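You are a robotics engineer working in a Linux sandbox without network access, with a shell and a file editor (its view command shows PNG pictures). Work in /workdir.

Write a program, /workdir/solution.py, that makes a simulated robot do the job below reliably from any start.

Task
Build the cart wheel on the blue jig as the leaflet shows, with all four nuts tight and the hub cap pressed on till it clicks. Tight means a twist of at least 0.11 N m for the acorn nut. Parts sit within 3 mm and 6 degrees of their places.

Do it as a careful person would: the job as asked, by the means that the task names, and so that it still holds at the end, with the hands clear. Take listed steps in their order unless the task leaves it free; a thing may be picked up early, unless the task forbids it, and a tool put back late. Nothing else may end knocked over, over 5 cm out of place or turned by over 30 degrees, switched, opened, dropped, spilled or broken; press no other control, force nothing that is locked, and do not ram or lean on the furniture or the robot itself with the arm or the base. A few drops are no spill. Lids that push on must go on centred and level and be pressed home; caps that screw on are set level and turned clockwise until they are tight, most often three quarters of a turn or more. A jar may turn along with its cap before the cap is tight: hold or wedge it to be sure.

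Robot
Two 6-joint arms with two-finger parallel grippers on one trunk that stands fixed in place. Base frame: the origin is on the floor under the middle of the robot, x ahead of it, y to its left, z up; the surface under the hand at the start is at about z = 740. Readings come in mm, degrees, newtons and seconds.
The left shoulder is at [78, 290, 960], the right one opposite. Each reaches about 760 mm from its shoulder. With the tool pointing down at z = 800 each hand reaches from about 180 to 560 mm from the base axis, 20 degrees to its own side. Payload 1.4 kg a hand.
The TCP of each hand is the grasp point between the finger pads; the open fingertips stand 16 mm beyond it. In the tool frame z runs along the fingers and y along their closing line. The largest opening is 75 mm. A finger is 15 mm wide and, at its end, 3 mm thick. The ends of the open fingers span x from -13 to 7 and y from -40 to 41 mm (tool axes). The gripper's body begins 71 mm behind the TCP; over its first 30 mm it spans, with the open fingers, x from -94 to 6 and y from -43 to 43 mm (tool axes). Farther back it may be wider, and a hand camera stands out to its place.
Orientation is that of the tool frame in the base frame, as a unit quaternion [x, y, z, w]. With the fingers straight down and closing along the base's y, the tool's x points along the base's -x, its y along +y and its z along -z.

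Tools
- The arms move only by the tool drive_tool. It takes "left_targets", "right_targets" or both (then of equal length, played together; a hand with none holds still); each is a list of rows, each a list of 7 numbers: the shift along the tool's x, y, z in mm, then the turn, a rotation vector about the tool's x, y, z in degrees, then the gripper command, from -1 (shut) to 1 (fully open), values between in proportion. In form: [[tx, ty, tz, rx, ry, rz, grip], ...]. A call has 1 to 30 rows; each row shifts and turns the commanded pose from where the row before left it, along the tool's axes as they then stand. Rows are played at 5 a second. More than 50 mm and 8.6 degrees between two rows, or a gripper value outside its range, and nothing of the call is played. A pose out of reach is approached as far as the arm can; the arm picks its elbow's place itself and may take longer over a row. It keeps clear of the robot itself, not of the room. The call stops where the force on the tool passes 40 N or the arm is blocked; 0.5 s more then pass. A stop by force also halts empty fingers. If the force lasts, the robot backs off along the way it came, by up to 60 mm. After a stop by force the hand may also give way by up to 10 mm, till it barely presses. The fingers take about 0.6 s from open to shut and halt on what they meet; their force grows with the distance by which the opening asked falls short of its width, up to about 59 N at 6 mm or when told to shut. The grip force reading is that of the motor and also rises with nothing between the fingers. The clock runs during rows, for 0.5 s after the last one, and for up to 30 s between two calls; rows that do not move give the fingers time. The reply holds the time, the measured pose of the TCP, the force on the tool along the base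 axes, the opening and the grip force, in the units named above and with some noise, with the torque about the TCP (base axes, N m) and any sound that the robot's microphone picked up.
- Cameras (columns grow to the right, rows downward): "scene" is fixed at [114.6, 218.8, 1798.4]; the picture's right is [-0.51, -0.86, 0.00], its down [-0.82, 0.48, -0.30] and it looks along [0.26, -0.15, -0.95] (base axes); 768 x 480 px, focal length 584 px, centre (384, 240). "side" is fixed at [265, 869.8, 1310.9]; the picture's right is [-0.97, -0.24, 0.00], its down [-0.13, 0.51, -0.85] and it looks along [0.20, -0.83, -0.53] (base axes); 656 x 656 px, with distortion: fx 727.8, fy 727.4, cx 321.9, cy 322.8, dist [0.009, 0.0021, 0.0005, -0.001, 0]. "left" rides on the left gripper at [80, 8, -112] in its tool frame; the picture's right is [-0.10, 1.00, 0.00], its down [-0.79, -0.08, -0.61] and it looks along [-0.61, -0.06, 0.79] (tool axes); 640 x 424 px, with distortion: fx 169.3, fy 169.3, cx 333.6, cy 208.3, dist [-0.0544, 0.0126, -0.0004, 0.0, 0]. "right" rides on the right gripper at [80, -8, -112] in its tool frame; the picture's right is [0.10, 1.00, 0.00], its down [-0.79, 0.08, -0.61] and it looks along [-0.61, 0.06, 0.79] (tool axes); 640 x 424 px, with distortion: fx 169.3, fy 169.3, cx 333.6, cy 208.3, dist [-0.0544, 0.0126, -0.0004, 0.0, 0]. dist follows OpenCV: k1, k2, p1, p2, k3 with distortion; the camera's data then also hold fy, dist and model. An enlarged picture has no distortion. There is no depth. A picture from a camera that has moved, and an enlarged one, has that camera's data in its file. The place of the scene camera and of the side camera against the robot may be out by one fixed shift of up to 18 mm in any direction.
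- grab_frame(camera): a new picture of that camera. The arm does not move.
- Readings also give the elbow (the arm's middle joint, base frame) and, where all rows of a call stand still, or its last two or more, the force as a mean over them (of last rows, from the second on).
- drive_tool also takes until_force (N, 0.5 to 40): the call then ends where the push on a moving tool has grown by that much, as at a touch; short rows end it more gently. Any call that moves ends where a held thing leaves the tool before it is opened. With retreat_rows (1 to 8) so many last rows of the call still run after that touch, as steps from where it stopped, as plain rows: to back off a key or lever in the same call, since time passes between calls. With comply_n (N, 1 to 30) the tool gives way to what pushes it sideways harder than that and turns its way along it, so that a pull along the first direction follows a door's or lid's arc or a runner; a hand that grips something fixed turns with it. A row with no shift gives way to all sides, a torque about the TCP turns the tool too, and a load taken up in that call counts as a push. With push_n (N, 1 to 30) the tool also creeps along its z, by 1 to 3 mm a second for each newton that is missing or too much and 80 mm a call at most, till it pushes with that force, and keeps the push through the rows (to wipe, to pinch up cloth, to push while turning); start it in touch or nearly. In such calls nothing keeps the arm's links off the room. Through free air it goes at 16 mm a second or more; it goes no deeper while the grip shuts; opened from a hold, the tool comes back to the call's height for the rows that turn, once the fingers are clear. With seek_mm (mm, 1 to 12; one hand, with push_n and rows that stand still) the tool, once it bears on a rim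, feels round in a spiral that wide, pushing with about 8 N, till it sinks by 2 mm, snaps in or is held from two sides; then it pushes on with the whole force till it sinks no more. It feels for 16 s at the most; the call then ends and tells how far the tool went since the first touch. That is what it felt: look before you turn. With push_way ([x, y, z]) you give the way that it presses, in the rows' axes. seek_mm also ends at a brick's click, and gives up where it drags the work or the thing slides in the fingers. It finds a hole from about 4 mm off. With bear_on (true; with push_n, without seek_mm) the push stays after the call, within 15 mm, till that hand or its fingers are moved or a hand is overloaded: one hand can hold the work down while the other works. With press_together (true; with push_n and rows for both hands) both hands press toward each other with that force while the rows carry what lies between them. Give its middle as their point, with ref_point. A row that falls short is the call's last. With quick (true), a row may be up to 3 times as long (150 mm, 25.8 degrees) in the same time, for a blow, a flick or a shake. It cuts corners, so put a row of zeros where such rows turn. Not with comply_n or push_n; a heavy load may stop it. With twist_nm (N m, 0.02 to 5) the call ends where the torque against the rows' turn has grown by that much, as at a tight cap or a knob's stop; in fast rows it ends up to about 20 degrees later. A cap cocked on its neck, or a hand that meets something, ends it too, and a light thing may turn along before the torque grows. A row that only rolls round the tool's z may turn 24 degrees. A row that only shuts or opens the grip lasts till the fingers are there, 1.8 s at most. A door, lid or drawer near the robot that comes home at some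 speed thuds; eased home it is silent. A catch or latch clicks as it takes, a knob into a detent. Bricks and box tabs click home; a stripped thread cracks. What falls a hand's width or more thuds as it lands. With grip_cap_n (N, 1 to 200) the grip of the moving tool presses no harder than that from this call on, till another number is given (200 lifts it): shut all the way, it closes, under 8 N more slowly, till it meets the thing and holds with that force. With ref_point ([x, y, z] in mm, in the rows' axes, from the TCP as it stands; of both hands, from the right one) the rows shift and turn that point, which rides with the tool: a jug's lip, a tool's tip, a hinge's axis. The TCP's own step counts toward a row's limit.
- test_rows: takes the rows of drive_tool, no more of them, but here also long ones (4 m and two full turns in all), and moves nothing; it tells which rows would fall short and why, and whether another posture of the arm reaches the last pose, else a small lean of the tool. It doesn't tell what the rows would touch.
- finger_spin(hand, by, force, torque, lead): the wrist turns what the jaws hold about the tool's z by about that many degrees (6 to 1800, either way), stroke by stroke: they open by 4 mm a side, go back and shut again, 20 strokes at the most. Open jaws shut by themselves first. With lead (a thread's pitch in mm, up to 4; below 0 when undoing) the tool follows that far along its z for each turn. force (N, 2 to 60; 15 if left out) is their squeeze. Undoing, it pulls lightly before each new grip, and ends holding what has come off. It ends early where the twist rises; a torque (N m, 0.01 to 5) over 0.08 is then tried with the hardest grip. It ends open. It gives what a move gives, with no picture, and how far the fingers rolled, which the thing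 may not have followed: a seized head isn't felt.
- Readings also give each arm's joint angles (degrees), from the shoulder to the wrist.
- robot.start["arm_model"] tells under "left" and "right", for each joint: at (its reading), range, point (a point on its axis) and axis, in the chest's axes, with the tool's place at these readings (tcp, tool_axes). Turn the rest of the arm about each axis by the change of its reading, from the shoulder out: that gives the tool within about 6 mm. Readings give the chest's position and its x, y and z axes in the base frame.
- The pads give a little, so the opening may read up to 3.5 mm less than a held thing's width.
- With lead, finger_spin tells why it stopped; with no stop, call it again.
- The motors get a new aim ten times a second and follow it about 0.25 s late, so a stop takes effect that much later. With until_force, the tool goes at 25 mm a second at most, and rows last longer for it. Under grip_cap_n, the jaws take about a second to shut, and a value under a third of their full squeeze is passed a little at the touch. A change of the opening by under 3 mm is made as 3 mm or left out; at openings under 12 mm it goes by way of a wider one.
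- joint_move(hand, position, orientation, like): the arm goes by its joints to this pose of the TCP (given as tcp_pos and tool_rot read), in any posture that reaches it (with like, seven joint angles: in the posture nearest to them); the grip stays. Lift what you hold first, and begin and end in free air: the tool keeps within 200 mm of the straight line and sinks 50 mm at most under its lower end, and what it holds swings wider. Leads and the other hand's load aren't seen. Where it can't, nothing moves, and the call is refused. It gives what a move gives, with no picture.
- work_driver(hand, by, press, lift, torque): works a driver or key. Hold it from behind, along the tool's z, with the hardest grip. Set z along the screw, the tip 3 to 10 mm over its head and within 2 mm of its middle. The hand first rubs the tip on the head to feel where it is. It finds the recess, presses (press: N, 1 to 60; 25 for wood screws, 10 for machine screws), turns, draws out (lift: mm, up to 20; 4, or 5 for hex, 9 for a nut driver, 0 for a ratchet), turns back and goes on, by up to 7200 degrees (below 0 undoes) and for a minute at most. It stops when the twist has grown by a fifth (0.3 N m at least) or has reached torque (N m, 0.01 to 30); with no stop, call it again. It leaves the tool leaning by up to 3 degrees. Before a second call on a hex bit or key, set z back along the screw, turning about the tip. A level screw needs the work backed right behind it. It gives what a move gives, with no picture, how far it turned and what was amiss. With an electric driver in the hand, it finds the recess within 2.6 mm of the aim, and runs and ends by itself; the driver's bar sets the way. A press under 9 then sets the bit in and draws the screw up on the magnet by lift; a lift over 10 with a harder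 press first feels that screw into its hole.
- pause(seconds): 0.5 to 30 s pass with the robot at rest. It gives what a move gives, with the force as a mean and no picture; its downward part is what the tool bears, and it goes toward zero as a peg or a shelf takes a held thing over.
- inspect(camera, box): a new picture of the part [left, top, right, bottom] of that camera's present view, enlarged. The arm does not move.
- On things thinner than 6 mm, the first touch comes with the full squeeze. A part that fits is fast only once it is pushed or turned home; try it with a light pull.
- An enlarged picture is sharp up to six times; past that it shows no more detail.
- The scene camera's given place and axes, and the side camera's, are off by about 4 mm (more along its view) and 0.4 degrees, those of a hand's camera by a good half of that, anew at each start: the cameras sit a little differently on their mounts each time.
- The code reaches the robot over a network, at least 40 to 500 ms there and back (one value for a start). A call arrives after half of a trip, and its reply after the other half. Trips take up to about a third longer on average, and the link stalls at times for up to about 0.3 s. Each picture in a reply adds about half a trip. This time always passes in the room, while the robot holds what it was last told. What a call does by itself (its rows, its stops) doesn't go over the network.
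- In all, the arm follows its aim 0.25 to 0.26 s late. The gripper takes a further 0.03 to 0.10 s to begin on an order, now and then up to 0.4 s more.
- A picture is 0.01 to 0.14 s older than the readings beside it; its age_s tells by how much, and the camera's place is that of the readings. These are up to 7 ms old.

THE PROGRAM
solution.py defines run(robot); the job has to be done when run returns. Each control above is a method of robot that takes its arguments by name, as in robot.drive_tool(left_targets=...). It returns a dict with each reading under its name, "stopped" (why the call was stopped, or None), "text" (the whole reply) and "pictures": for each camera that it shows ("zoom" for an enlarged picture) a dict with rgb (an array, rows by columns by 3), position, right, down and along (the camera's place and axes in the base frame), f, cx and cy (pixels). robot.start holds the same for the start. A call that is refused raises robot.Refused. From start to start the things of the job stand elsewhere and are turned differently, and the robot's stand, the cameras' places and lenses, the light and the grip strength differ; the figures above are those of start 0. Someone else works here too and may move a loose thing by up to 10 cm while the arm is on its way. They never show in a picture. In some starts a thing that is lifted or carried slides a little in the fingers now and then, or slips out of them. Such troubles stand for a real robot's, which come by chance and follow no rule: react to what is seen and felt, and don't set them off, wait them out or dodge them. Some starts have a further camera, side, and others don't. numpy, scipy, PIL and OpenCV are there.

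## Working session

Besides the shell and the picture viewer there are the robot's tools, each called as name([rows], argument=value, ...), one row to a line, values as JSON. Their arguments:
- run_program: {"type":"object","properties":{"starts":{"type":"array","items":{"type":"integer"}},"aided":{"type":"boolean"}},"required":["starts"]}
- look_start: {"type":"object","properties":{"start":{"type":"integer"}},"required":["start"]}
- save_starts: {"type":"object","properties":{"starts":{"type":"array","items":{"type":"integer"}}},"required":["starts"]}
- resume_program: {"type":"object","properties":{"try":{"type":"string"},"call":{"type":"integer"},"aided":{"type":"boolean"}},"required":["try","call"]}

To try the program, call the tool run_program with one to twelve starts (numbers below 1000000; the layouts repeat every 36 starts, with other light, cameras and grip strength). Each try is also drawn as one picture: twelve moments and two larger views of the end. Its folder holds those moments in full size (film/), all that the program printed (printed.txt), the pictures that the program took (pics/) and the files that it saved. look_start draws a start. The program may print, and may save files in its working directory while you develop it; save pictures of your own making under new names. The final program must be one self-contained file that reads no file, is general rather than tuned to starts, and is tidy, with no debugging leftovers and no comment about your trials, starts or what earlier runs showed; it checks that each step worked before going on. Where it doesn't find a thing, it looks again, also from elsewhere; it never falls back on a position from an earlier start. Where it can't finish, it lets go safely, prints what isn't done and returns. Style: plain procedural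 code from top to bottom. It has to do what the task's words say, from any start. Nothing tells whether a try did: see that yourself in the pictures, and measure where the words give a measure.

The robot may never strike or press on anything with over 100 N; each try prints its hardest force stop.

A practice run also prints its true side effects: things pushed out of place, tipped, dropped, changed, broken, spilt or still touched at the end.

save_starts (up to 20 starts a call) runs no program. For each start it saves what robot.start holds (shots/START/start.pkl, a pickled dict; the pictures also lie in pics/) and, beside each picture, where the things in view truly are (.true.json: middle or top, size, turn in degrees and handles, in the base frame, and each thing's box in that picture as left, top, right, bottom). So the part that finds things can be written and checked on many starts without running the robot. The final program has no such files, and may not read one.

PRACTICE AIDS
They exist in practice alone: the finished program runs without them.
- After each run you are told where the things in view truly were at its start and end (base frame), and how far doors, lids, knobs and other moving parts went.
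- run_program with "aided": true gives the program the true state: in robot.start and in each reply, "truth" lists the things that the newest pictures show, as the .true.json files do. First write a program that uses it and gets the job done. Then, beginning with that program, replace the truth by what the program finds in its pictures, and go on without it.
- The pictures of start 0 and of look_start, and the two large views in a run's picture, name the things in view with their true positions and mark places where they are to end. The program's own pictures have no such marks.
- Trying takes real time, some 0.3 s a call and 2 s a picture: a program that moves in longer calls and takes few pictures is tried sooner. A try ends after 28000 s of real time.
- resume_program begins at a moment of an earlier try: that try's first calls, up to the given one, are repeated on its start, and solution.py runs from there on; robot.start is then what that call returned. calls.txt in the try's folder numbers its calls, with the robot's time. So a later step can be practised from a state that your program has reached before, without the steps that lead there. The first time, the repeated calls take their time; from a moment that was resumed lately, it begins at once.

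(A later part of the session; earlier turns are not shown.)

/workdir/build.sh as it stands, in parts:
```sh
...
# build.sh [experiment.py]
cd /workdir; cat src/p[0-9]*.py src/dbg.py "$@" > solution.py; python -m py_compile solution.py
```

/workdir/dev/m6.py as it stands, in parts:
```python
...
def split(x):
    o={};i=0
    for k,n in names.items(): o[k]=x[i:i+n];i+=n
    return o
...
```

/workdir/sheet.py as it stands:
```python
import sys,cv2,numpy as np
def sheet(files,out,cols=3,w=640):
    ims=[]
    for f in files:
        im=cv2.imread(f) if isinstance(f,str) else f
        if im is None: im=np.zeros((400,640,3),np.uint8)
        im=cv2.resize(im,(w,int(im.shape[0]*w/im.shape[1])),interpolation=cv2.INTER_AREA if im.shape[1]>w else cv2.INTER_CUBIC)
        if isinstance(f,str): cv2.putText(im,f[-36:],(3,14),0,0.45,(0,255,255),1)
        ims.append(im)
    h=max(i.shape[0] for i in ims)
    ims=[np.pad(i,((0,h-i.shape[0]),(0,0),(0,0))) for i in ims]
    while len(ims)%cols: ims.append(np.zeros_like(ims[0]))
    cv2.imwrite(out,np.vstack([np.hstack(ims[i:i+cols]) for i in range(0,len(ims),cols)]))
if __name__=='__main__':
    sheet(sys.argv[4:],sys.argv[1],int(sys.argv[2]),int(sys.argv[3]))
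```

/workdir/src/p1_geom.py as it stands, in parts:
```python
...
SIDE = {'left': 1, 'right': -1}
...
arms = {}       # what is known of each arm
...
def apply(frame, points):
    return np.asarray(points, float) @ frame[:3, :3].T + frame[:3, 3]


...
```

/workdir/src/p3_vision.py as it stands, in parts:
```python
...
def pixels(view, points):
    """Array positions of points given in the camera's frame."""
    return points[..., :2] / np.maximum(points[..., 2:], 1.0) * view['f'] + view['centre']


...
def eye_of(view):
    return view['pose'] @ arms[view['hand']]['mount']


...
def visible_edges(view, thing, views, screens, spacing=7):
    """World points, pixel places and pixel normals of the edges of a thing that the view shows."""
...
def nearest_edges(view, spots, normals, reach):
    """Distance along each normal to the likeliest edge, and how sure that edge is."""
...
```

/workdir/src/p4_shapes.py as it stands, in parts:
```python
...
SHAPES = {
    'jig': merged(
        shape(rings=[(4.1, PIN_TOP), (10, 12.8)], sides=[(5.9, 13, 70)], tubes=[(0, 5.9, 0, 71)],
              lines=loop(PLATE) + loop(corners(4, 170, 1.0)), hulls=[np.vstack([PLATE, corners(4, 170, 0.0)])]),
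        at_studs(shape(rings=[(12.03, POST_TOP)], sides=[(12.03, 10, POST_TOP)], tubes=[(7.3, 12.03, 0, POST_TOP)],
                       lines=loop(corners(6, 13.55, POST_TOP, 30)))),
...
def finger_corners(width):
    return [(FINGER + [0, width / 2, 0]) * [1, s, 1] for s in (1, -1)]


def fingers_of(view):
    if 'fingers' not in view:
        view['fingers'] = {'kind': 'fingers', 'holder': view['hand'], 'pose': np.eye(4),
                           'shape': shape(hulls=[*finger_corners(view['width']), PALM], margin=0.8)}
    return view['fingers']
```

```bash
cd /workdir; cat runs/011_start3/log.txt | cut -c1-230; for s in 13 8; do grep -v late runs/011_start$s/log.txt | grep -E "cal |obs|>>|press (6|25)" | cut -c1-230; done
```

```text
[4|8s] jig [523.8   58.3  740.     0.     0.    -0.63]
[6|11s] cal left True 0.88 368 [-14.07  -3.81   6.03  -0.55   2.64  -0.12]
[8|14s] cal left True 0.91 333 [ 1.49  0.87  0.8   1.19  0.25 -0.54]
[10|19s] cal left False 0.92 364 [-0.28  2.66  1.66 -0.2   0.36  0.12]
[12|22s] cal left False 0.88 270 [ 0.27  1.4   1.45 -0.37  0.21 -0.08]
[14|25s] cal left False 0.78 281 [-1.01  0.82  1.12 -0.22 -0.28 -0.03]
[16|28s] cal left False 0.85 305 [-2.17  0.78 -1.63 -0.12 -0.57 -0.08]
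[18|31s] cal left False 0.86 348 [-0.93  0.19 -0.61  0.2  -0.46 -0.11]
[20|34s] cal left False 0.88 328 [-0.82  0.27 -1.05  0.17 -0.12  0.  ]
[22|38s] cal left False 0.83 388 [0.73 0.49 0.64 0.01 0.16 0.07]
[22|38s] [ 21.08 -10.25  -4.59   0.02  -0.01  -1.35  -0.46   0.03   0.39   3.17   0.69   0.78   0.19  -0.6   -3.18   0.04  -0.35  -0.31   0.18   0.18  -0.    -0.02   0.13   0.09   0.06   0.97  -0.57  -0.36
  -0.4   -0.17]
[22|38s] jig [500.96  80.39 740.     0.     0.     0.73]
[25|46s] cal right True 0.93 332 [10.34  4.16  3.62  0.18  1.98 -1.06]
[27|49s] cal right True 0.88 332 [-0.27  1.06  0.02 -0.36  0.25 -0.37]
[29|54s] cal right False 0.92 348 [-0.73  0.13  2.73 -0.    0.38 -0.73]
[31|57s] cal right False 0.94 266 [ 0.06 -0.79  0.82  0.45  0.07  0.73]
[33|61s] cal right False 0.77 226 [ 1.32 -0.18  1.87 -0.14  0.46  0.04]
[35|64s] cal right False 0.93 364 [-1.38  0.45 -1.14  0.02 -0.65  0.2 ]
[37|66s] cal right False 0.32 180 [ 0.96  1.78 -1.13  0.68 -0.13 -0.02]
[37|66s] cal right True 0.24 221 [ 56.56 -44.98 -48.64  12.86 -17.8  -12.88]
[39|70s] cal right False 0.84 364 [ 0.55 -1.05 -2.79 -0.42 -0.18  0.06]
[41|73s] cal right False 0.86 383 [ 0.5  -0.92 -0.42 -0.05  0.14 -0.16]
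[41|73s] [-0.9  -0.7   0.23 -0.01 -0.01  0.27  0.21  0.38  1.18  0.83  0.32  0.38 -0.31  2.15  0.37 -0.23 -0.01 -1.27  0.11  0.24  0.13  0.01  0.13  0.07 -0.04  2.13 -0.45  0.34 -0.04  0.06]
[42|78s] CHECKPOINT cal real 63 cpu 1
[88|159s] obs [-0.05  0.37  0.94 -0.19  0.28  0.1 ] [ 0.6   0.62  0.5  -0.04  0.09  0.09]
[92|163s] obs [-0.18  0.81 -0.08 -0.39  0.06 -0.01] [ 0.57  0.54  0.61 -0.05  0.09  0.1 ]
[100|182s] obs [ 0.03 -0.46  0.06  0.11  0.06 -0.02] [-0.96 -0.01  0.17 -0.13 -0.11 -0.15]
[104|187s] obs [-1.02  0.1  -0.48 -0.03 -0.02  0.18] [-0.85  0.15  0.09 -0.11 -0.14 -0.13]
[108|201s] CHECKPOINT views real 163 cpu 2
[114|211s] 3 0.21 [ 0.04  0.05  0.21  0.02 -0.14 -0.03] late [ 0.07 -0.05  0.11  0.02  0.04 -0.07] err [-0.35  1.06 -0.38 -0.14  0.02 -0.07] 0.89
[116|213s] 3 0.12 [-0.03  0.03  0.02 -0.01 -0.05 -0.01] late [ 0.04 -0.02  0.07  0.07 -0.01 -0.08] err [-0.38  0.76 -0.4  -0.1   0.01 -0.01] 0.90
[118|215s] 3 -0.43 [ 0.05  0.08 -0.04 -0.06  0.06 -0.  ] late [ 0.07 -0.05  0.05  0.1   0.04 -0.1 ] err [ 0.08  0.89 -0.33 -0.07  0.09 -0.05] 0.92
[120|216s] 3 -0.47 [-0.01  0.02 -0.02 -0.42  0.01 -0.01] late [ 0.   -0.04  0.1  -0.03 -0.07 -0.11] err [ 0.16  0.7  -0.29 -0.05  0.1  -0.04] 0.89
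[122|218s] 3 0.34 [-0.03 -0.03  0.07  0.29 -0.16 -0.03] late [ 0.03 -0.08  0.13 -0.01  0.02 -0.06] err [-0.32  0.57  0.05 -0.12  0.   -0.01] 0.88
[124|220s] 3 0.32 [-0.05  0.01  0.02  0.01 -0.05 -0.01] late [-0.01 -0.13  0.23 -0.15 -0.09 -0.05] err [-0.21  0.13 -0.08 -0.07  0.04 -0.  ] 0.90
[126|222s] 3 0.47 [ 0.06  0.06 -0.06  0.67  0.04 -0.02] late [ 0.01 -0.16  0.24 -0.05  0.   -0.04] err [-0.97  0.33 -0.95 -0.05 -0.16 -0.04] 0.89
[128|224s] 3 -0.43 [ 0.04  0.01  0.   -0.18  0.02  0.02] late [ 0.02 -0.2   0.3  -0.14 -0.02 -0.03] err [-0.77  0.58 -1.28 -0.02 -0.06 -0.03] 0.91
[130|226s] 3 0.44 [-0.06  0.01  0.02  0.9  -0.05 -0.05] late [ 0.02 -0.13  0.18 -0.03 -0.04 -0.09] err [ 0.57  0.16  1.24  0.02 -0.75  0.08] 0.42
[132|227s] 3 -0.11 [ 0.02  0.02 -0.01 -0.25  0.04  0.01] late [ 0.04 -0.07  0.07  0.05  0.07  0.05] err [-0.74  0.16 -1.26 -0.   -0.08 -0.  ] 0.90
[134|229s] 4 -0.39 [-0.01 -0.02  0.03 -0.03 -0.51 -0.14] late [-0.01 -0.08  0.13 -0.01 -0.07 -0.08] err [-0.74  0.18 -1.14 -0.06 -0.06 -0.02] 0.88
[136|231s] 4 0.17 [-0.02  0.05 -0.01 -0.39  0.23 -0.04] late [-0.02 -0.08  0.1   0.06 -0.07 -0.05] err [-0.85 -0.11 -1.35 -0.03 -0.06  0.02] 0.90
[138|233s] 4 -0.32 [ 0.05  0.02 -0.02 -0.16 -0.27  0.03] late [ 0.01 -0.03  0.06  0.01 -0.02 -0.09] err [-0.74  0.42 -1.34 -0.09 -0.06 -0.04] 0.87
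[140|235s] 4 0.22 [-0.07 -0.01  0.05 -0.22  0.21 -0.05] late [ 0.05 -0.08  0.13 -0.01  0.07 -0.  ] err [-0.95 -0.69 -1.16  0.15 -0.1   0.04] 0.88
[142|237s] 4 0.27 [ 0.03  0.03 -0.04  0.04  0.44 -0.01] late [-0.05 -0.05  0.11 -0.01 -0.02 -0.02] err [-0.83  0.17 -1.1  -0.1  -0.13 -0.01] 0.87
[144|238s] 4 -0.15 [ 0.03  0.    0.05 -0.06 -0.21  0.01] late [-0.03 -0.06  0.17 -0.14 -0.1  -0.06] err [-0.92  0.92 -1.16 -0.32 -0.11 -0.01] 0.88
[146|240s] 4 -0.37 [-0.04 -0.01  0.02 -0.01 -0.54 -0.  ] late [-0.02 -0.08  0.16 -0.09 -0.15 -0.12] err [-0.81 -0.09 -1.03 -0.03 -0.11  0.03] 0.88
[148|242s] 4 0.36 [-0.04  0.06 -0.04  0.04  0.2  -0.01] late [ 0.01 -0.08  0.14 -0.03 -0.03 -0.05] err [-0.8  -0.58 -1.25  0.02 -0.09  0.1 ] 0.91
[150|244s] 4 0.35 [ 0.11  0.01  0.02 -0.03  0.46 -0.01] late [-0.01 -0.1   0.15 -0.06 -0.08 -0.06] err [-0.87  0.43 -1.25 -0.12 -0.1  -0.01] 0.89
[152|246s] 4 0.50 [ 0.01 -0.02  0.02  0.03  0.59  0.01] late [-0.01 -0.08  0.08  0.12 -0.01 -0.05] err [-0.96  0.43 -1.01 -0.08 -0.1  -0.04] 0.91
[154|248s] 1 -0.49 [-0.03 -0.13 -0.08  0.08 -0.01 -0.03] late [ 0.02 -0.01  0.02  0.08 -0.05 -0.13] err [ 0.17  0.18 -0.13 -0.09  0.05 -0.01] 0.90
[156|250s] 1 -0.36 [-0.02 -0.05 -0.01  0.03 -0.   -0.02] late [ 0.02 -0.03  0.05  0.05 -0.04 -0.13] err [ 0.2   0.01  0.08 -0.09  0.02 -0.03] 0.90
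[158|251s] 1 0.38 [-0.05  0.5   0.11 -0.13 -0.04  0.01] late [-0.   -0.08  0.13  0.01 -0.03 -0.02] err [-0.04 -0.22 -0.23 -0.08  0.05  0.06] 0.92
[160|253s] 1 0.15 [ 0.06  0.41  0.02 -0.04 -0.    0.03] late [-0.   -0.06  0.12  0.   -0.08 -0.08] err [-0.14  0.25 -0.36 -0.13  0.05  0.06] 0.88
[162|255s] 1 -0.39 [ 0.07 -0.17 -0.1   0.12  0.05 -0.03] late [-0.01 -0.05  0.13 -0.07 -0.09 -0.17] err [ 0.94  0.68  0.87 -0.12  0.16  0.03] 0.89
[164|257s] 1 -0.31 [ 0.03 -0.01 -0.08  0.02  0.28  0.05] late [-0.01 -0.02  0.07 -0.04 -0.06 -0.06] err [ 1.36  0.73  0.88 -0.09  0.2   0.08] 0.91
[166|259s] 1 -0.22 [ 0.03 -0.05  0.02 -0.    0.05  0.01] late [ 0.02 -0.08  0.18 -0.11 -0.01 -0.05] err [ 1.32  0.8   0.98 -0.1   0.21  0.08] 0.89
[168|260s] 1 -0.29 [-0.05 -0.21  0.05 -0.01 -0.07 -0.09] late [-0.03 -0.07  0.16 -0.03 -0.03 -0.14] err [ 1.26  0.45  1.12 -0.14  0.21  0.06] 0.91
[170|262s] 1 -0.46 [ 0.   -0.41 -0.02  0.03 -0.    0.01] late [ 0.04 -0.06  0.05  0.04  0.01 -0.05] err [-0.46  0.4  -0.49 -0.12 -0.1   0.08] 0.88
[172|264s] 1 -0.24 [-0.03 -0.37  0.    0.01  0.01 -0.01] late [-0.02 -0.11  0.17 -0.05 -0.12 -0.15] err [-0.83  0.16 -0.66 -0.09 -0.13  0.15] 0.90
[174|266s] 0 0.33 [ 0.24  0.03 -0.05 -0.01  0.03  0.04] late [ 0.   -0.06  0.1  -0.03 -0.03 -0.1 ] err [-0.6   0.75 -0.96 -0.09 -0.12  0.14] 0.91
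[176|268s] 0 -0.34 [-0.33 -0.03  0.05 -0.04 -0.07 -0.04] late [ 0.05 -0.1   0.17 -0.09  0.02 -0.04] err [-0.87  0.89 -1.02 -0.16 -0.14  0.07] 0.89
[178|270s] 0 -0.24 [-0.04 -0.03  0.02 -0.02 -0.    0.  ] late [ 0.05 -0.11  0.24 -0.17  0.04 -0.01] err [-0.99  0.76 -0.94 -0.15 -0.15  0.12] 0.90
[180|272s] 0 0.46 [ 0.38 -0.01 -0.04  0.03  0.01  0.04] late [ 0.04 -0.06  0.09  0.05  0.01 -0.09] err [-0.87  1.3  -0.98 -0.15 -0.16  0.06] 0.89
[182|273s] 0 -0.19 [-0.3  -0.03  0.02 -0.    0.02 -0.04] late [ 0.01 -0.06  0.13 -0.03  0.02  0.03] err [-0.94  1.   -0.92 -0.15 -0.16  0.07] 0.90
[184|275s] 0 0.13 [ 0.34 -0.02 -0.05  0.04  0.01  0.07] late [ 0.08 -0.07  0.08  0.02  0.04 -0.05] err [-0.72  1.8  -0.83 -0.17 -0.13  0.06] 0.89
[186|277s] 0 0.43 [ 0.26 -0.1   0.08 -0.02  0.01 -0.03] late [ 0.02 -0.11  0.22 -0.11 -0.02 -0.01] err [-0.81  1.07 -0.69 -0.14 -0.13  0.12] 0.88
[188|279s] 0 -0.41 [-0.36  0.02  0.04 -0.07 -0.03 -0.  ] late [ 0.03 -0.    0.07  0.02  0.01 -0.03] err [-1.09  1.03 -1.02 -0.16 -0.14  0.1 ] 0.87
[190|281s] 0 -0.45 [-0.43 -0.08  0.08 -0.01 -0.01 -0.08] late [-0.02 -0.08  0.15 -0.01 -0.01 -0.08] err [-1.24  0.78 -0.88 -0.16 -0.14  0.05] 0.88
[192|283s] 0 -0.12 [-0.11  0.02 -0.09  0.07  0.    0.01] late [ 0.02 -0.05  0.05  0.05  0.03 -0.07] err [-1.01  0.85 -0.94 -0.14 -0.16  0.08] 0.90
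[194|284s] 2 0.16 [ 0.01 -0.03  0.27 -0.    0.06 -0.  ] late [-0.01 -0.07  0.08 -0.   -0.08 -0.08] err [-0.96  0.86 -0.86 -0.11 -0.17  0.06] 0.91
[196|286s] 2 -0.28 [-0.07 -0.02 -0.15 -0.03 -0.04 -0.03] late [-0.01 -0.07  0.12 -0.11 -0.01 -0.07] err [-0.58  0.59 -0.86 -0.12 -0.13  0.06] 0.91
[198|288s] 2 0.19 [ 0.05 -0.05  0.16  0.01  0.03  0.05] late [-0.01  0.01  0.02  0.05 -0.   -0.07] err [-1.15  0.98 -0.88 -0.11 -0.15  0.07] 0.92
[200|290s] 2 0.12 [-0.02 -0.04  0.41 -0.04  0.01 -0.03] late [ 0.01 -0.07  0.15 -0.05  0.01 -0.08] err [-0.12  1.06  0.82  0.53 -0.71 -0.32] 0.40
[202|292s] 2 -0.26 [-0.06  0.   -0.46  0.04 -0.04 -0.02] late [-0.   -0.03 -0.01  0.15 -0.06 -0.13] err [-0.77  0.69 -0.93 -0.14 -0.17  0.08] 0.91
[204|294s] 2 0.14 [ 0.04  0.   -0.01  0.    0.06  0.03] late [ 0.03 -0.03 -0.    0.14  0.   -0.11] err [-1.    0.97 -1.04 -0.09 -0.19  0.07] 0.92
[206|296s] 2 -0.33 [-0.05 -0.07 -0.43 -0.09 -0.04 -0.02] late [ 0.06 -0.02  0.09 -0.03  0.09 -0.04] err [-0.93  0.84 -1.02 -0.14 -0.14  0.07] 0.91
[208|298s] 2 0.37 [ 0.01  0.01  0.22  0.01 -0.01 -0.01] late [-0.04 -0.05  0.16 -0.11 -0.12 -0.12] err [-1.18  0.98 -1.16 -0.15 -0.19  0.06] 0.91
[210|299s] 2 -0.18 [ 0.02 -0.04 -0.03 -0.    0.06 -0.03] late [-0.   -0.02  0.07  0.01  0.05 -0.04] err [-0.91  0.99 -1.04 -0.11 -0.15 -0.01] 0.92
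[212|301s] 2 0.25 [-0.07 -0.01  0.08 -0.   -0.06  0.  ] late [-0.05 -0.06  0.21 -0.15 -0.11 -0.11] err [-1.25  0.7  -1.21 -0.15 -0.2   0.04] 0.91
[215|306s] press 0 aim-q [ 0.42  2.27  0.69 -2.67  0.86  0.76] at [-62.93   0.94  29.08] [-2.1  1.2  8.7] [ 0.08  0.1  -0.05] tau [ 0.06 -3.04 -1.1   0.23  0.03 -0.07]
[216|308s] press 2 aim-q [ 0.33  2.78  1.15 -2.15  0.8  -0.94] at [-63.26   1.    28.61] [-2.1  2.4 10.6] [0.03 0.18 0.05] tau [-0.5  -3.66 -1.28  0.32  0.18 -0.01]
[217|310s] press 4 aim-q [ 0.3   3.4   1.41 -1.37  0.79 -0.83] at [-63.65   1.01  28.32] [-1.1  0.4 13.7] [0.   0.15 0.02] tau [ 0.07 -5.35 -2.84 -0.34 -0.03  0.04]
[218|311s] press 6 aim-q [ 0.29  3.92  1.82 -0.75  0.81 -0.73] at [-63.95   1.01  27.84] [-4.5  1.  15. ] [0.01 0.14 0.07] tau [ 0.54 -5.27 -1.88  0.37 -0.18  0.15]
[219|313s] press 9 aim-q [ 0.31  4.77  2.29  0.41  0.76 -0.69] at [-64.06   1.21  27.24] [-1.2  1.3 17.6] [0.02 0.21 0.03] tau [-0.26 -6.8  -3.52 -0.35  0.1   0.  ]
[220|315s] press 12 aim-q [ 0.32  5.7   2.6   1.66  0.69 -0.65] at [-64.58   1.55  26.57] [-2.2  0.7 20. ] [0.03 0.21 0.01] tau [ 0.21 -7.67 -3.88 -0.34 -0.06  0.04]
[221|316s] press 16 aim-q [ 0.3   6.78  3.28  3.09  0.75 -0.56] at [-65.02   1.52  25.58] [-2.2  0.8 23.2] [0.05 0.12 0.03] tau [ 0.15 -9.04 -4.71 -0.56  0.04  0.02]
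[222|318s] press 20 aim-q [0.16 7.86 3.7  4.37 0.53 1.01] at [-67.9    2.01  23.31] [-3.3  1.5 26.2] [ 0.1   0.13 -0.08] tau [ 0.24 -9.92 -4.81 -0.32  0.04 -0.1 ]
[223|320s] press 25 aim-q [-0.19  8.6   3.21  5.31  0.54  1.  ] at [-67.74   2.71  20.1 ] [-4.4  1.5 28.7] [ 0.1   0.05 -0.11] tau [  0.5  -10.81  -5.02  -0.22  -0.05  -0.11]
[224|322s] press 12 aim-q [-0.25  2.87  1.82  2.26  0.53  0.9 ] at [-64.89   2.54  25.7 ] [-1.2 -1.3 10.8] [ 0.04  0.03 -0.11] tau [ 0.86 -4.35 -2.5  -0.46 -0.28 -0.01]
[225|324s] press 0 aim-q [-0.18  2.26 -1.72 -2.16  0.71 -0.78] at [-63.35   2.91  27.39] [-6.8  2.8  5.1] [-0.02  0.02  0.06] tau [ 0.36 -0.71  1.63  1.48 -0.13  0.11]
[6|12s] cal left True 0.88 359 [ 1.58  7.08 -0.68  0.58 -0.    0.06]
[8|16s] cal left True 0.95 338 [-1.05 -1.09  0.75  0.2  -0.    0.29]
[10|20s] cal left False 0.49 361 [-4.72 -2.04  3.02  0.05  2.13  0.22]
[10|20s] cal left True 0.91 360 [ 2.12 -0.73  0.38  0.49  0.35  0.21]
[12|23s] cal left False 0.90 267 [-1.16  1.01  0.96 -0.25 -0.05 -0.04]
[14|26s] cal left False 0.85 254 [-0.42  0.23  0.06 -0.04 -0.08  0.06]
[16|29s] cal left False 0.36 345 [ 3.23 -1.23  6.1  -0.4  -1.13 -0.45]
[16|29s] cal left True 0.29 358 [-11.85   2.05 -16.95  -0.3    2.21   1.67]
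[18|32s] cal left False 0.38 338 [ 2.73  1.54 -0.25 -0.33 -0.59 -0.32]
[18|32s] cal left True 0.88 341 [-2.36 -0.51 -2.06  0.06 -0.74 -0.35]
[20|34s] cal left False 0.90 338 [-0.97  1.17 -0.9   0.1  -0.1  -0.01]
[22|38s] cal left False 0.82 385 [ 1.2   0.97  0.7  -0.17  0.24  0.09]
[25|46s] cal right True 0.90 353 [ 9.71 -6.4   1.51  1.98  1.9   1.02]
[27|49s] cal right True 0.83 333 [-0.58  0.6   1.3  -0.53  0.96 -0.14]
[29|53s] cal right False 0.91 362 [-0.61  0.94  2.32  0.19  0.39 -0.41]
[31|56s] cal right False 0.91 264 [-0.03 -1.1   0.17  0.42  0.15  0.3 ]
[33|59s] cal right False 0.84 202 [ 1.55 -0.5   1.54 -0.1   0.22 -0.05]
[35|62s] cal right False 0.91 397 [-1.48 -0.52 -0.48  0.09 -0.46  0.08]
[37|65s] cal right False 0.81 278 [-0.2   0.82  0.36 -0.27 -0.38  0.04]
[39|68s] cal right False 0.85 346 [ 0.13 -1.66 -1.38 -0.11 -0.03  0.01]
[41|71s] cal right False 0.87 381 [ 0.06 -0.46 -0.19 -0.02  0.13 -0.15]
[42|76s] CHECKPOINT cal real 61 cpu 2
[88|152s] obs [ 0.38  0.39  0.7  -0.07  0.12  0.01] [ 0.47  0.69  0.06 -0.06  0.04  0.19]
[92|156s] obs [-0.43  0.52  0.15 -0.11  0.05  0.06] [ 0.24  0.52  0.24 -0.09  0.1   0.18]
[100|176s] obs [ 0.14  0.03  0.66  0.12  0.07 -0.21] [-0.2  -0.13 -0.03 -0.    0.01 -0.12]
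[104|180s] obs [-0.61 -0.51 -1.59 -0.02 -0.03 -0.06] [-0.17 -0.13 -0.08 -0.02  0.02 -0.11]
[217|290s] press 6 aim-q [ 0.21  3.45  2.26  0.7  -1.14  0.88] at [-59.8   -0.05  26.69] [ 0.5  1.5 13.9] [ 0.03  0.07 -0.05] tau [-0.67 -6.2  -3.48 -0.62  0.31 -0.13]
[222|298s] press 25 aim-q [ 0.35  8.8   3.98  6.43 -0.27  0.85] at [-65.7    3.    18.13] [-3.1  2.6 27.5] [-0.09 -0.06 -0.05] tau [ -0.09 -11.72  -5.69  -0.54   0.17  -0.09]
[6|10s] cal left True 0.88 353 [ 22.8  -10.15 -11.65  -1.92  -3.07   0.3 ]
[8|13s] cal left True 0.91 337 [-0.39 -3.79  1.57 -0.27  1.72  0.72]
[10|17s] cal left False 0.88 361 [ 2.36 -2.14  0.16  0.57 -0.09 -0.01]
[12|20s] cal left False 0.88 258 [-0.25  0.7  -0.83 -0.12 -0.08 -0.11]
[14|23s] cal left False 0.85 202 [-0.39  1.31 -0.32 -0.06 -0.03  0.11]
[16|25s] cal left False 0.91 346 [-0.37 -0.83 -0.6   0.08 -0.18 -0.27]
[18|28s] cal left False 0.84 343 [-0.14 -0.56 -0.02  0.28 -0.23 -0.15]
[20|30s] cal left False 0.86 338 [-0.31  0.94 -0.71 -0.02 -0.02 -0.1 ]
[22|33s] cal left False 0.81 389 [0.46 0.33 0.1  0.01 0.11 0.11]
[25|41s] cal right True 0.91 358 [  5.17 -16.56   3.52   0.42   1.66   2.15]
[27|44s] cal right True 0.88 336 [-2.03  2.39  0.52 -0.22  0.2  -0.24]
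[29|48s] cal right False 0.39 355 [-0.24  2.4   7.13  1.86 -0.64 -1.  ]
[29|48s] cal right True 0.88 358 [-2.01 -4.3   2.5   0.7   0.36 -0.93]
[31|51s] cal right False 0.88 253 [ 1.6  -3.74  0.41  0.99  0.12  0.31]
[33|54s] cal right False 0.88 201 [ 0.09 -1.76  0.89 -0.01 -0.01  0.  ]
[35|56s] cal right False 0.89 381 [-1.84  0.07 -1.23  0.07 -0.58  0.24]
[37|58s] cal right False 0.72 309 [-0.9  -0.97 -1.5  -0.48 -0.44  0.15]
[39|61s] cal right False 0.86 346 [-0.31 -1.86 -2.45 -0.24 -0.06  0.05]
[41|64s] cal right False 0.84 385 [ 1.11 -0.82  0.72  0.02  0.3  -0.16]
[42|68s] CHECKPOINT cal real 57 cpu 2
[88|140s] obs [ 1.03  0.28  0.21 -0.07  0.25  0.15] [ 0.11  0.39  0.14 -0.12 -0.01  0.15]
[92|143s] obs [-0.28  0.13 -0.06 -0.4  -0.04 -0.03] [ 0.04  0.39  0.14 -0.18  0.02  0.12]
[100|161s] obs [ 0.39 -0.49  0.28  0.04  0.13 -0.24] [ 0.39 -0.58  0.09  0.06  0.08 -0.23]
[104|164s] obs [-0.53 -0.35 -0.38  0.04  0.14 -0.04] [ 0.4  -0.54  0.11  0.04  0.07 -0.22]
[218|261s] press 6 aim-q [-0.15  3.65  2.2   0.24 -0.86  0.87] at [-59.28   0.3   27.8 ] [-0.5  0.4 12.3] [ 0.11  0.   -0.03] tau [ 0.01 -5.58 -3.05 -0.5  -0.04 -0.01]
[223|269s] press 25 aim-q [-0.2   9.33  5.51  6.05 -0.44  0.67] at [-64.73   6.1   19.34] [-2.2  0.  29.4] [-0.04 -0.18 -0.02] tau [  0.64 -13.36  -7.21  -1.24  -0.42   0.11]
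```

```bash
cd /workdir; cat > dev/off.py <<'E'
# offline helpers
import sys,glob,pickle,copy,time,os
os.chdir('/workdir');sys.path.insert(0,'/workdir')
for _f in sorted(glob.glob('src/p[0-9]*.py')): exec(compile(open(_f).read(),_f,'exec'))
np.set_printoptions(precision=2,suppress=True,linewidth=200)
from sheet import sheet
def dbg(*a): print(*[f'{x:.2f}' if isinstance(x,(float,np.floating)) else x for x in a])
def keep(*a,**k): pass
def records(run,tag=None):
    run=run if run.startswith('runs') else 'runs/'+run;out=[]
    with open(run+'/views.pkl','rb') as f:
        while True:
            try: r=pickle.load(f)
            except (EOFError,pickle.UnpicklingError): break
            r['run']=run
            if tag in (None,r['tag']): out.append(r)
    return out
def revive(r,pre=False):
    for h in SIDE: arms.setdefault(h,{})['mount']=r['mounts'][h]
    nv=len(r['views']);V,T=(r['pre'][:nv],r['pre'][nv:]) if pre else (r['views'],r['things'])
    fs=sorted(glob.glob(r['run']+'/pics/*_zoom.png'))
    V=[dict(copy.deepcopy(v),rgb=cv2.imread(f"{r['run']}/pics/{v['n']:03d}_zoom.png")[...,::-1].copy(),slopes={}) for v in V]
    T=[dict(copy.deepcopy(t),shape=SHAPES[t['kind']] if t['kind'] in SHAPES else finger_shape(V[0]['width'])) for t in T]
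    return V,T
def draw(v,things=(),views=None,screens=(),k=1,crop=None,gamma=1,text=''):
    im=(255*(v['rgb'][...,::-1]/255.)**gamma).astype('u1');im=cv2.resize(im,None,fx=k,fy=k,interpolation=cv2.INTER_CUBIC);views=views or [v];box=None
    for t in things:
        sc=[*things,*screens]+([fingers_of(u) for u in views] if t['kind']!='fingers' else [])
        p,s,n=visible_edges(v,t,views,sc)
        if not len(p): continue
        d,w=nearest_edges(v,s,n,2)
        for u,g in zip(s,(abs(d)<1.3)&(w>.5)): cv2.circle(im,tuple(int(x) for x in (u+.5)*k*8-4),8,(0,255,0) if g else (255,0,255),-1,cv2.LINE_AA,3)
        if t is crop: box=s
    if box is not None:
        lo,hi=box.min(0)*k,box.max(0)*k;m=(lo+hi)/2;r=int((hi-lo).max()*.7+10);im=cv2.getRectSubPix(im,(2*r,2*r),(float(m[0]),float(m[1])))
        im=cv2.resize(im,(400,400),interpolation=cv2.INTER_AREA if r>200 else cv2.INTER_CUBIC)
    cv2.putText(im,f"{v['n']} {text}",(3,16),0,.55,(0,255,255),1);return im
E
ls runs/011_start3/pics | head -8; cat > dev/m9.py <<'E'
exec(open('dev/off.py').read())
sheet([draw(revive(r)[0][0]) for r in records('011_start3','survey')],'v/a.png',4,500)
ims=[]
for r in records('011_start3','sideview'):
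    V,_=revive(r);im=draw(V[0],k=1.5,gamma=.6)
    for C in finger_corners(V[1]['width']):
        for u in pixels(V[0],apply(inv(eye_of(V[0]))@V[1]['pose'],C)): cv2.circle(im,tuple(int(x) for x in (u+.5)*1.5),2,(0,0,255),-1)
    ims.append(im)
sheet(ims,'v/b.png',2,960)
E
python dev/m9.py
```

```text
000_left.json
000_left.png
000_right.json
000_right.png
000_scene.json
000_scene.png
000_side.json
000_side.png[ WARN:0@0.200] global loadsave.cpp:275 findDecoder imread_('runs/011_start3/pics/021_zoom.png'): can't open/read file: check file path/integrity
Traceback (most recent call last):
  File "/workdir/dev/m9.py", line 2, in <module>
    sheet([draw(revive(r)[0][0]) for r in records('011_start3','survey')],'v/a.png',4,500)
                ~~~~~~^^^
  File "<string>", line 22, in revive
TypeError: 'NoneType' object is not subscriptable
```

View /workdir/v/a.png

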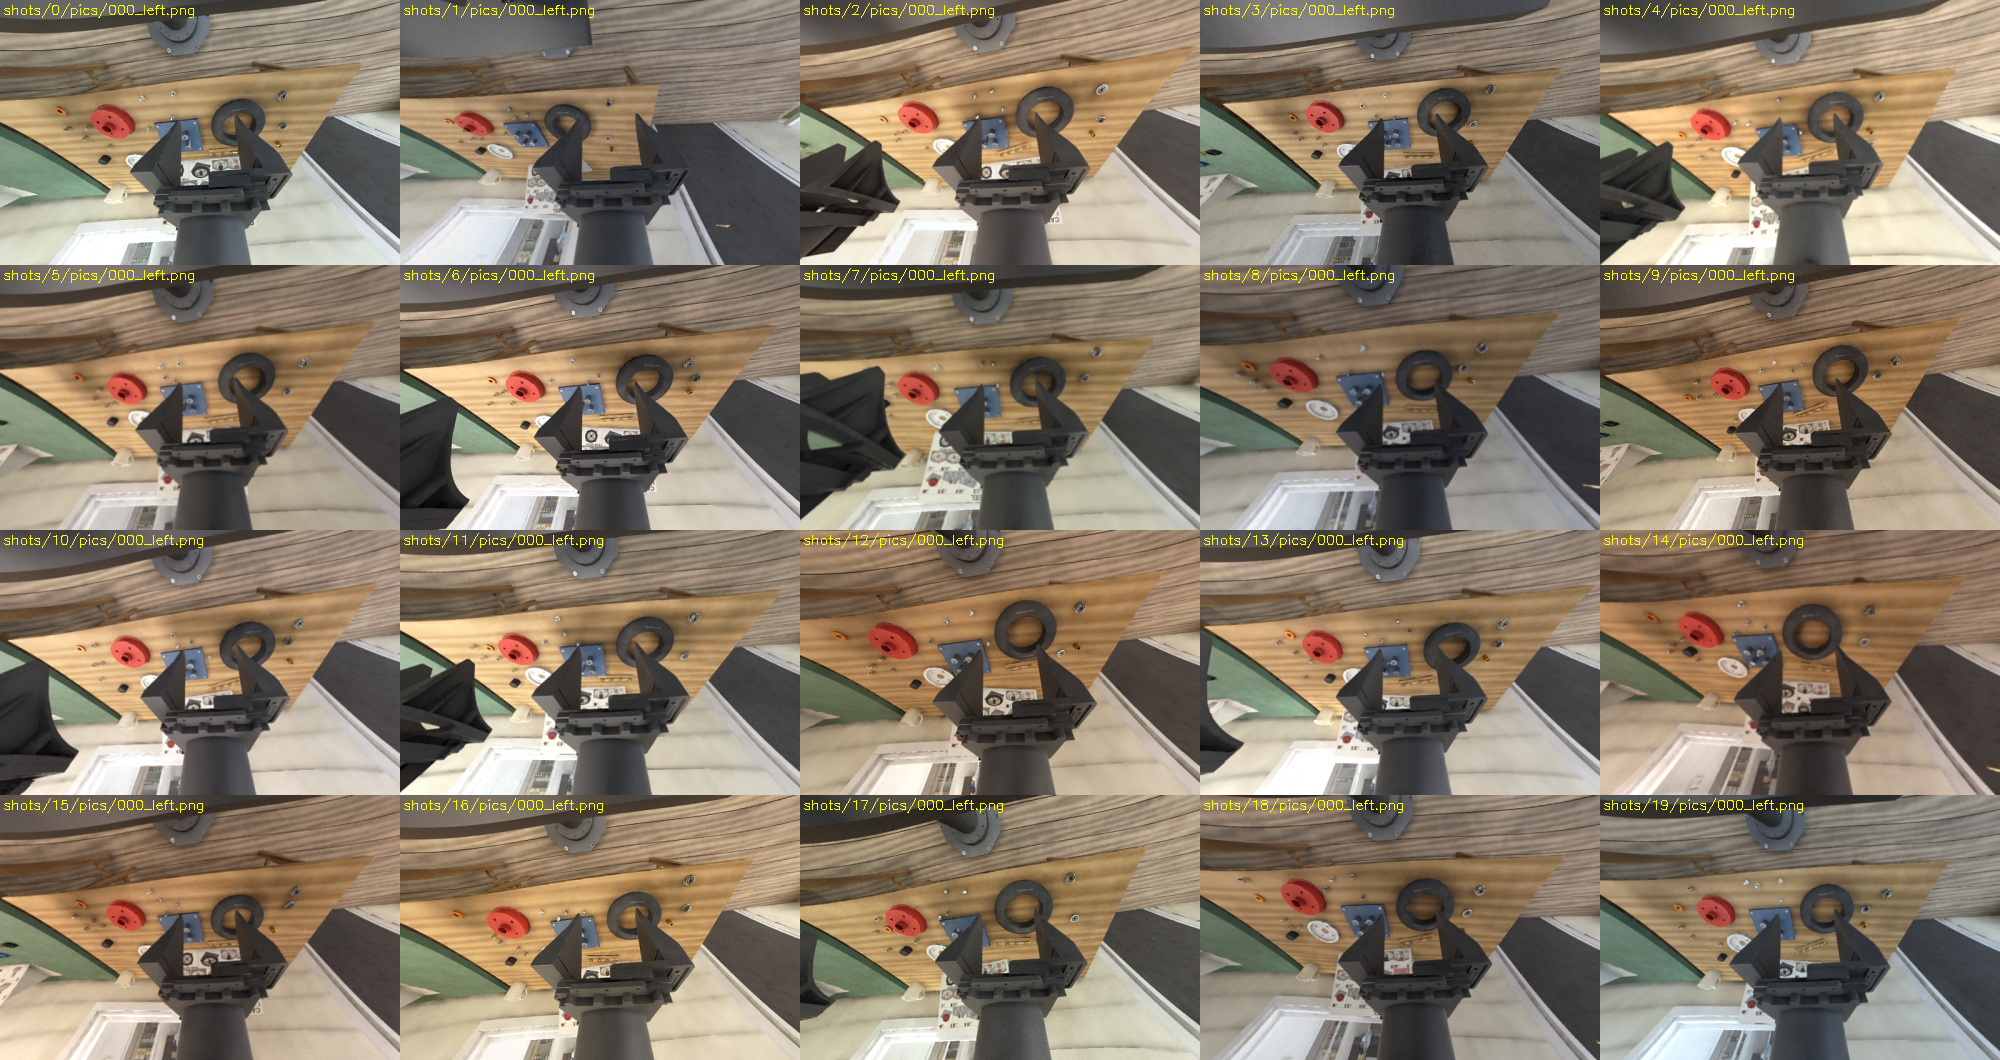

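View /workdir/v/b.png

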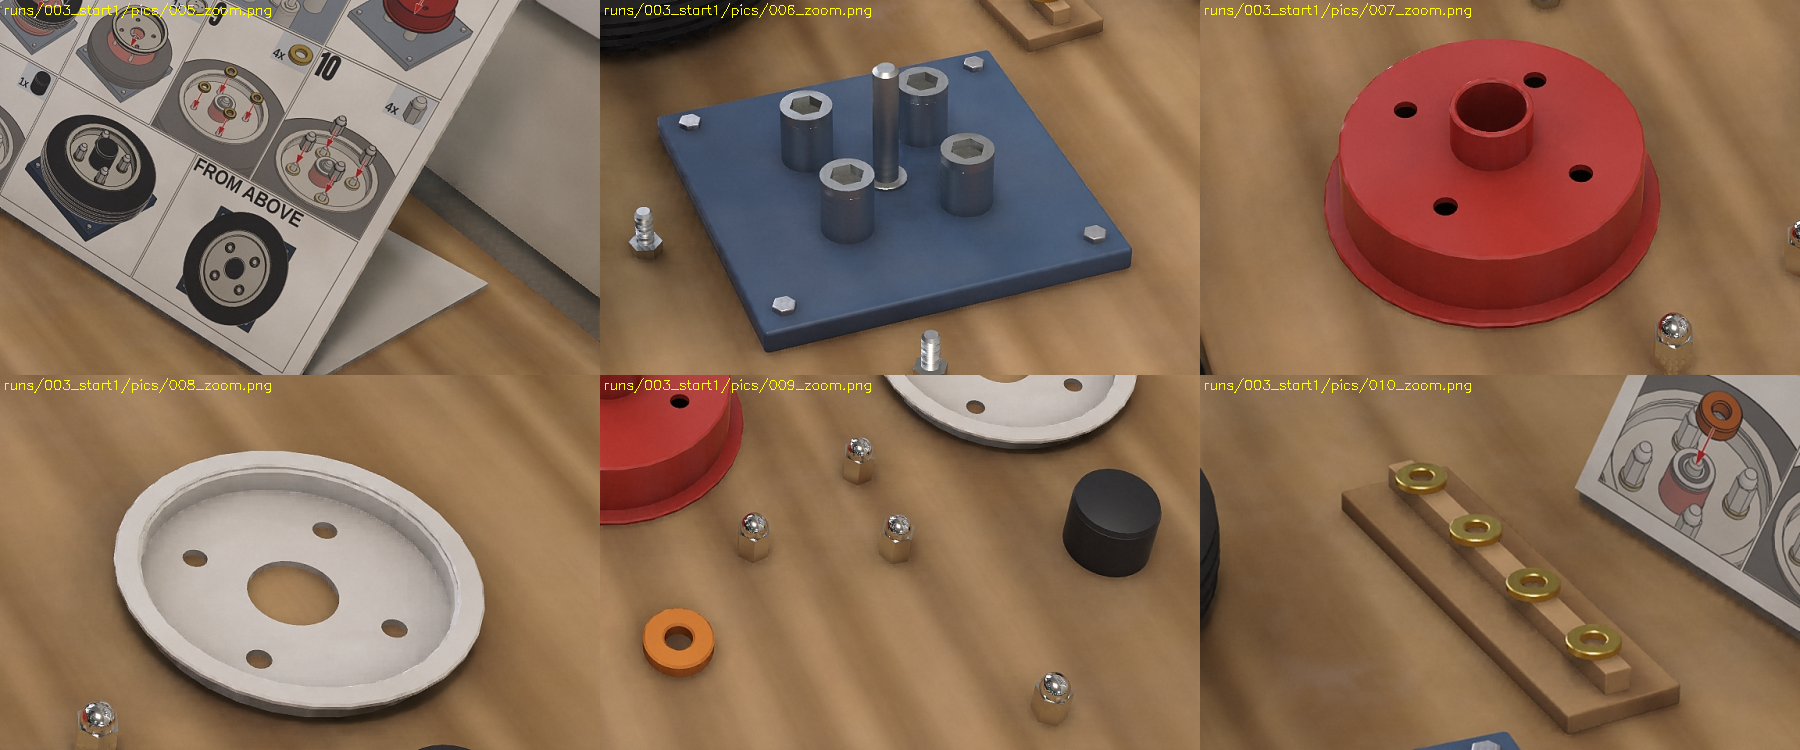

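```bash
cd /workdir; ls runs/011_start3/pics | sed -n '9,14p'; sed -i "s/{v\['n'\]:03d}_zoom/{v['call']:03d}_zoom/; s/f\"{v\['n'\]} {text}\"/f\"{v['call']} {text}\"/; /fs=sorted/d" dev/off.py; sed -i "s|^np.set_printoptions|for _f in glob.glob('v/[ab].png'): os.remove(_f)\nnp.set_printoptions|" dev/off.py; python dev/m9.py
```

```text
005_zoom.json
005_zoom.png
007_zoom.json
007_zoom.png
010_zoom.json
010_zoom.png[ WARN:0@0.204] global loadsave.cpp:275 findDecoder imread_('runs/011_start3/pics/046_zoom.png'): can't open/read file: check file path/integrity
Traceback (most recent call last):
  File "/workdir/dev/m9.py", line 2, in <module>
    sheet([draw(revive(r)[0][0]) for r in records('011_start3','survey')],'v/a.png',4,500)
                ~~~~~~^^^
  File "<string>", line 22, in revive
TypeError: 'NoneType' object is not subscriptable
```

View /workdir/v/a.png

```text
The path /workdir/v/a.png does not exist. Please provide a valid path.
```

View /workdir/v/b.png

```text
The path /workdir/v/b.png does not exist. Please provide a valid path.
```

```bash
cd /workdir; ls runs/011_start3/pics | grep zoom.png | tr '\n' ' ' | sed 's/_zoom.png//g'; echo; sed -n '1,12p' runs/011_start3/calls.txt; wc -l runs/011_start3/calls.txt; cat runs/011_start3/pics/005_zoom.json
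```

```text
005 007 010 012 015 017 020 022 025 027 031 034 036 039 042 044 047 049 052 056 059 061 064 066 070 072 075 077 082 084 087 089 092 095 098 100 102 109 110 111 113 114 115 123 124 125 127 128 129 140 142 144 146 149 151 153 155 157 159 161 164 166 168 170 172 174 176 179 181 183 185 187 189 191 193 196 198 200 202 204 206 208 211 213 215 217 219 221 223 225 228 230 232 234 236 238 240 242 244 
1 2.7 s drive_tool
2 5.0 s drive_tool
3 8.1 s drive_tool
4 8.5 s inspect
5 11.1 s drive_tool
6 11.5 s inspect
7 14.5 s drive_tool
8 14.9 s inspect
9 19.1 s drive_tool
10 19.5 s inspect
11 22.2 s drive_tool
12 22.5 s inspect
226 runs/011_start3/calls.txt
{"position": [268.4, 128.8, 1048.4], "right": [0.0964, 0.9948, 0.0338], "down": [0.5695, -0.083, 0.8178], "along": [0.8164, -0.0597, -0.5745], "f": 243.0, "cx": 340.9, "cy": 284.9, "age_s": 0.052}
```

```bash
cd /workdir; python - <<'E'
s=open('dev/off.py').read()
s=s.replace("""cv2.imread(f"{r['run']}/pics/{v['call']:03d}_zoom.png")""","cv2.imread(fs[v['n']-1])").replace("    V=[dict(copy","    fs=sorted(glob.glob(r['run']+'/pics/*_zoom.png'),key=lambda f:int(f.split('/')[-1].split('_')[0]))\n    V=[dict(copy")
open('dev/off.py','w').write(s)
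E
python dev/m9.py
```

```text
(no output)
```

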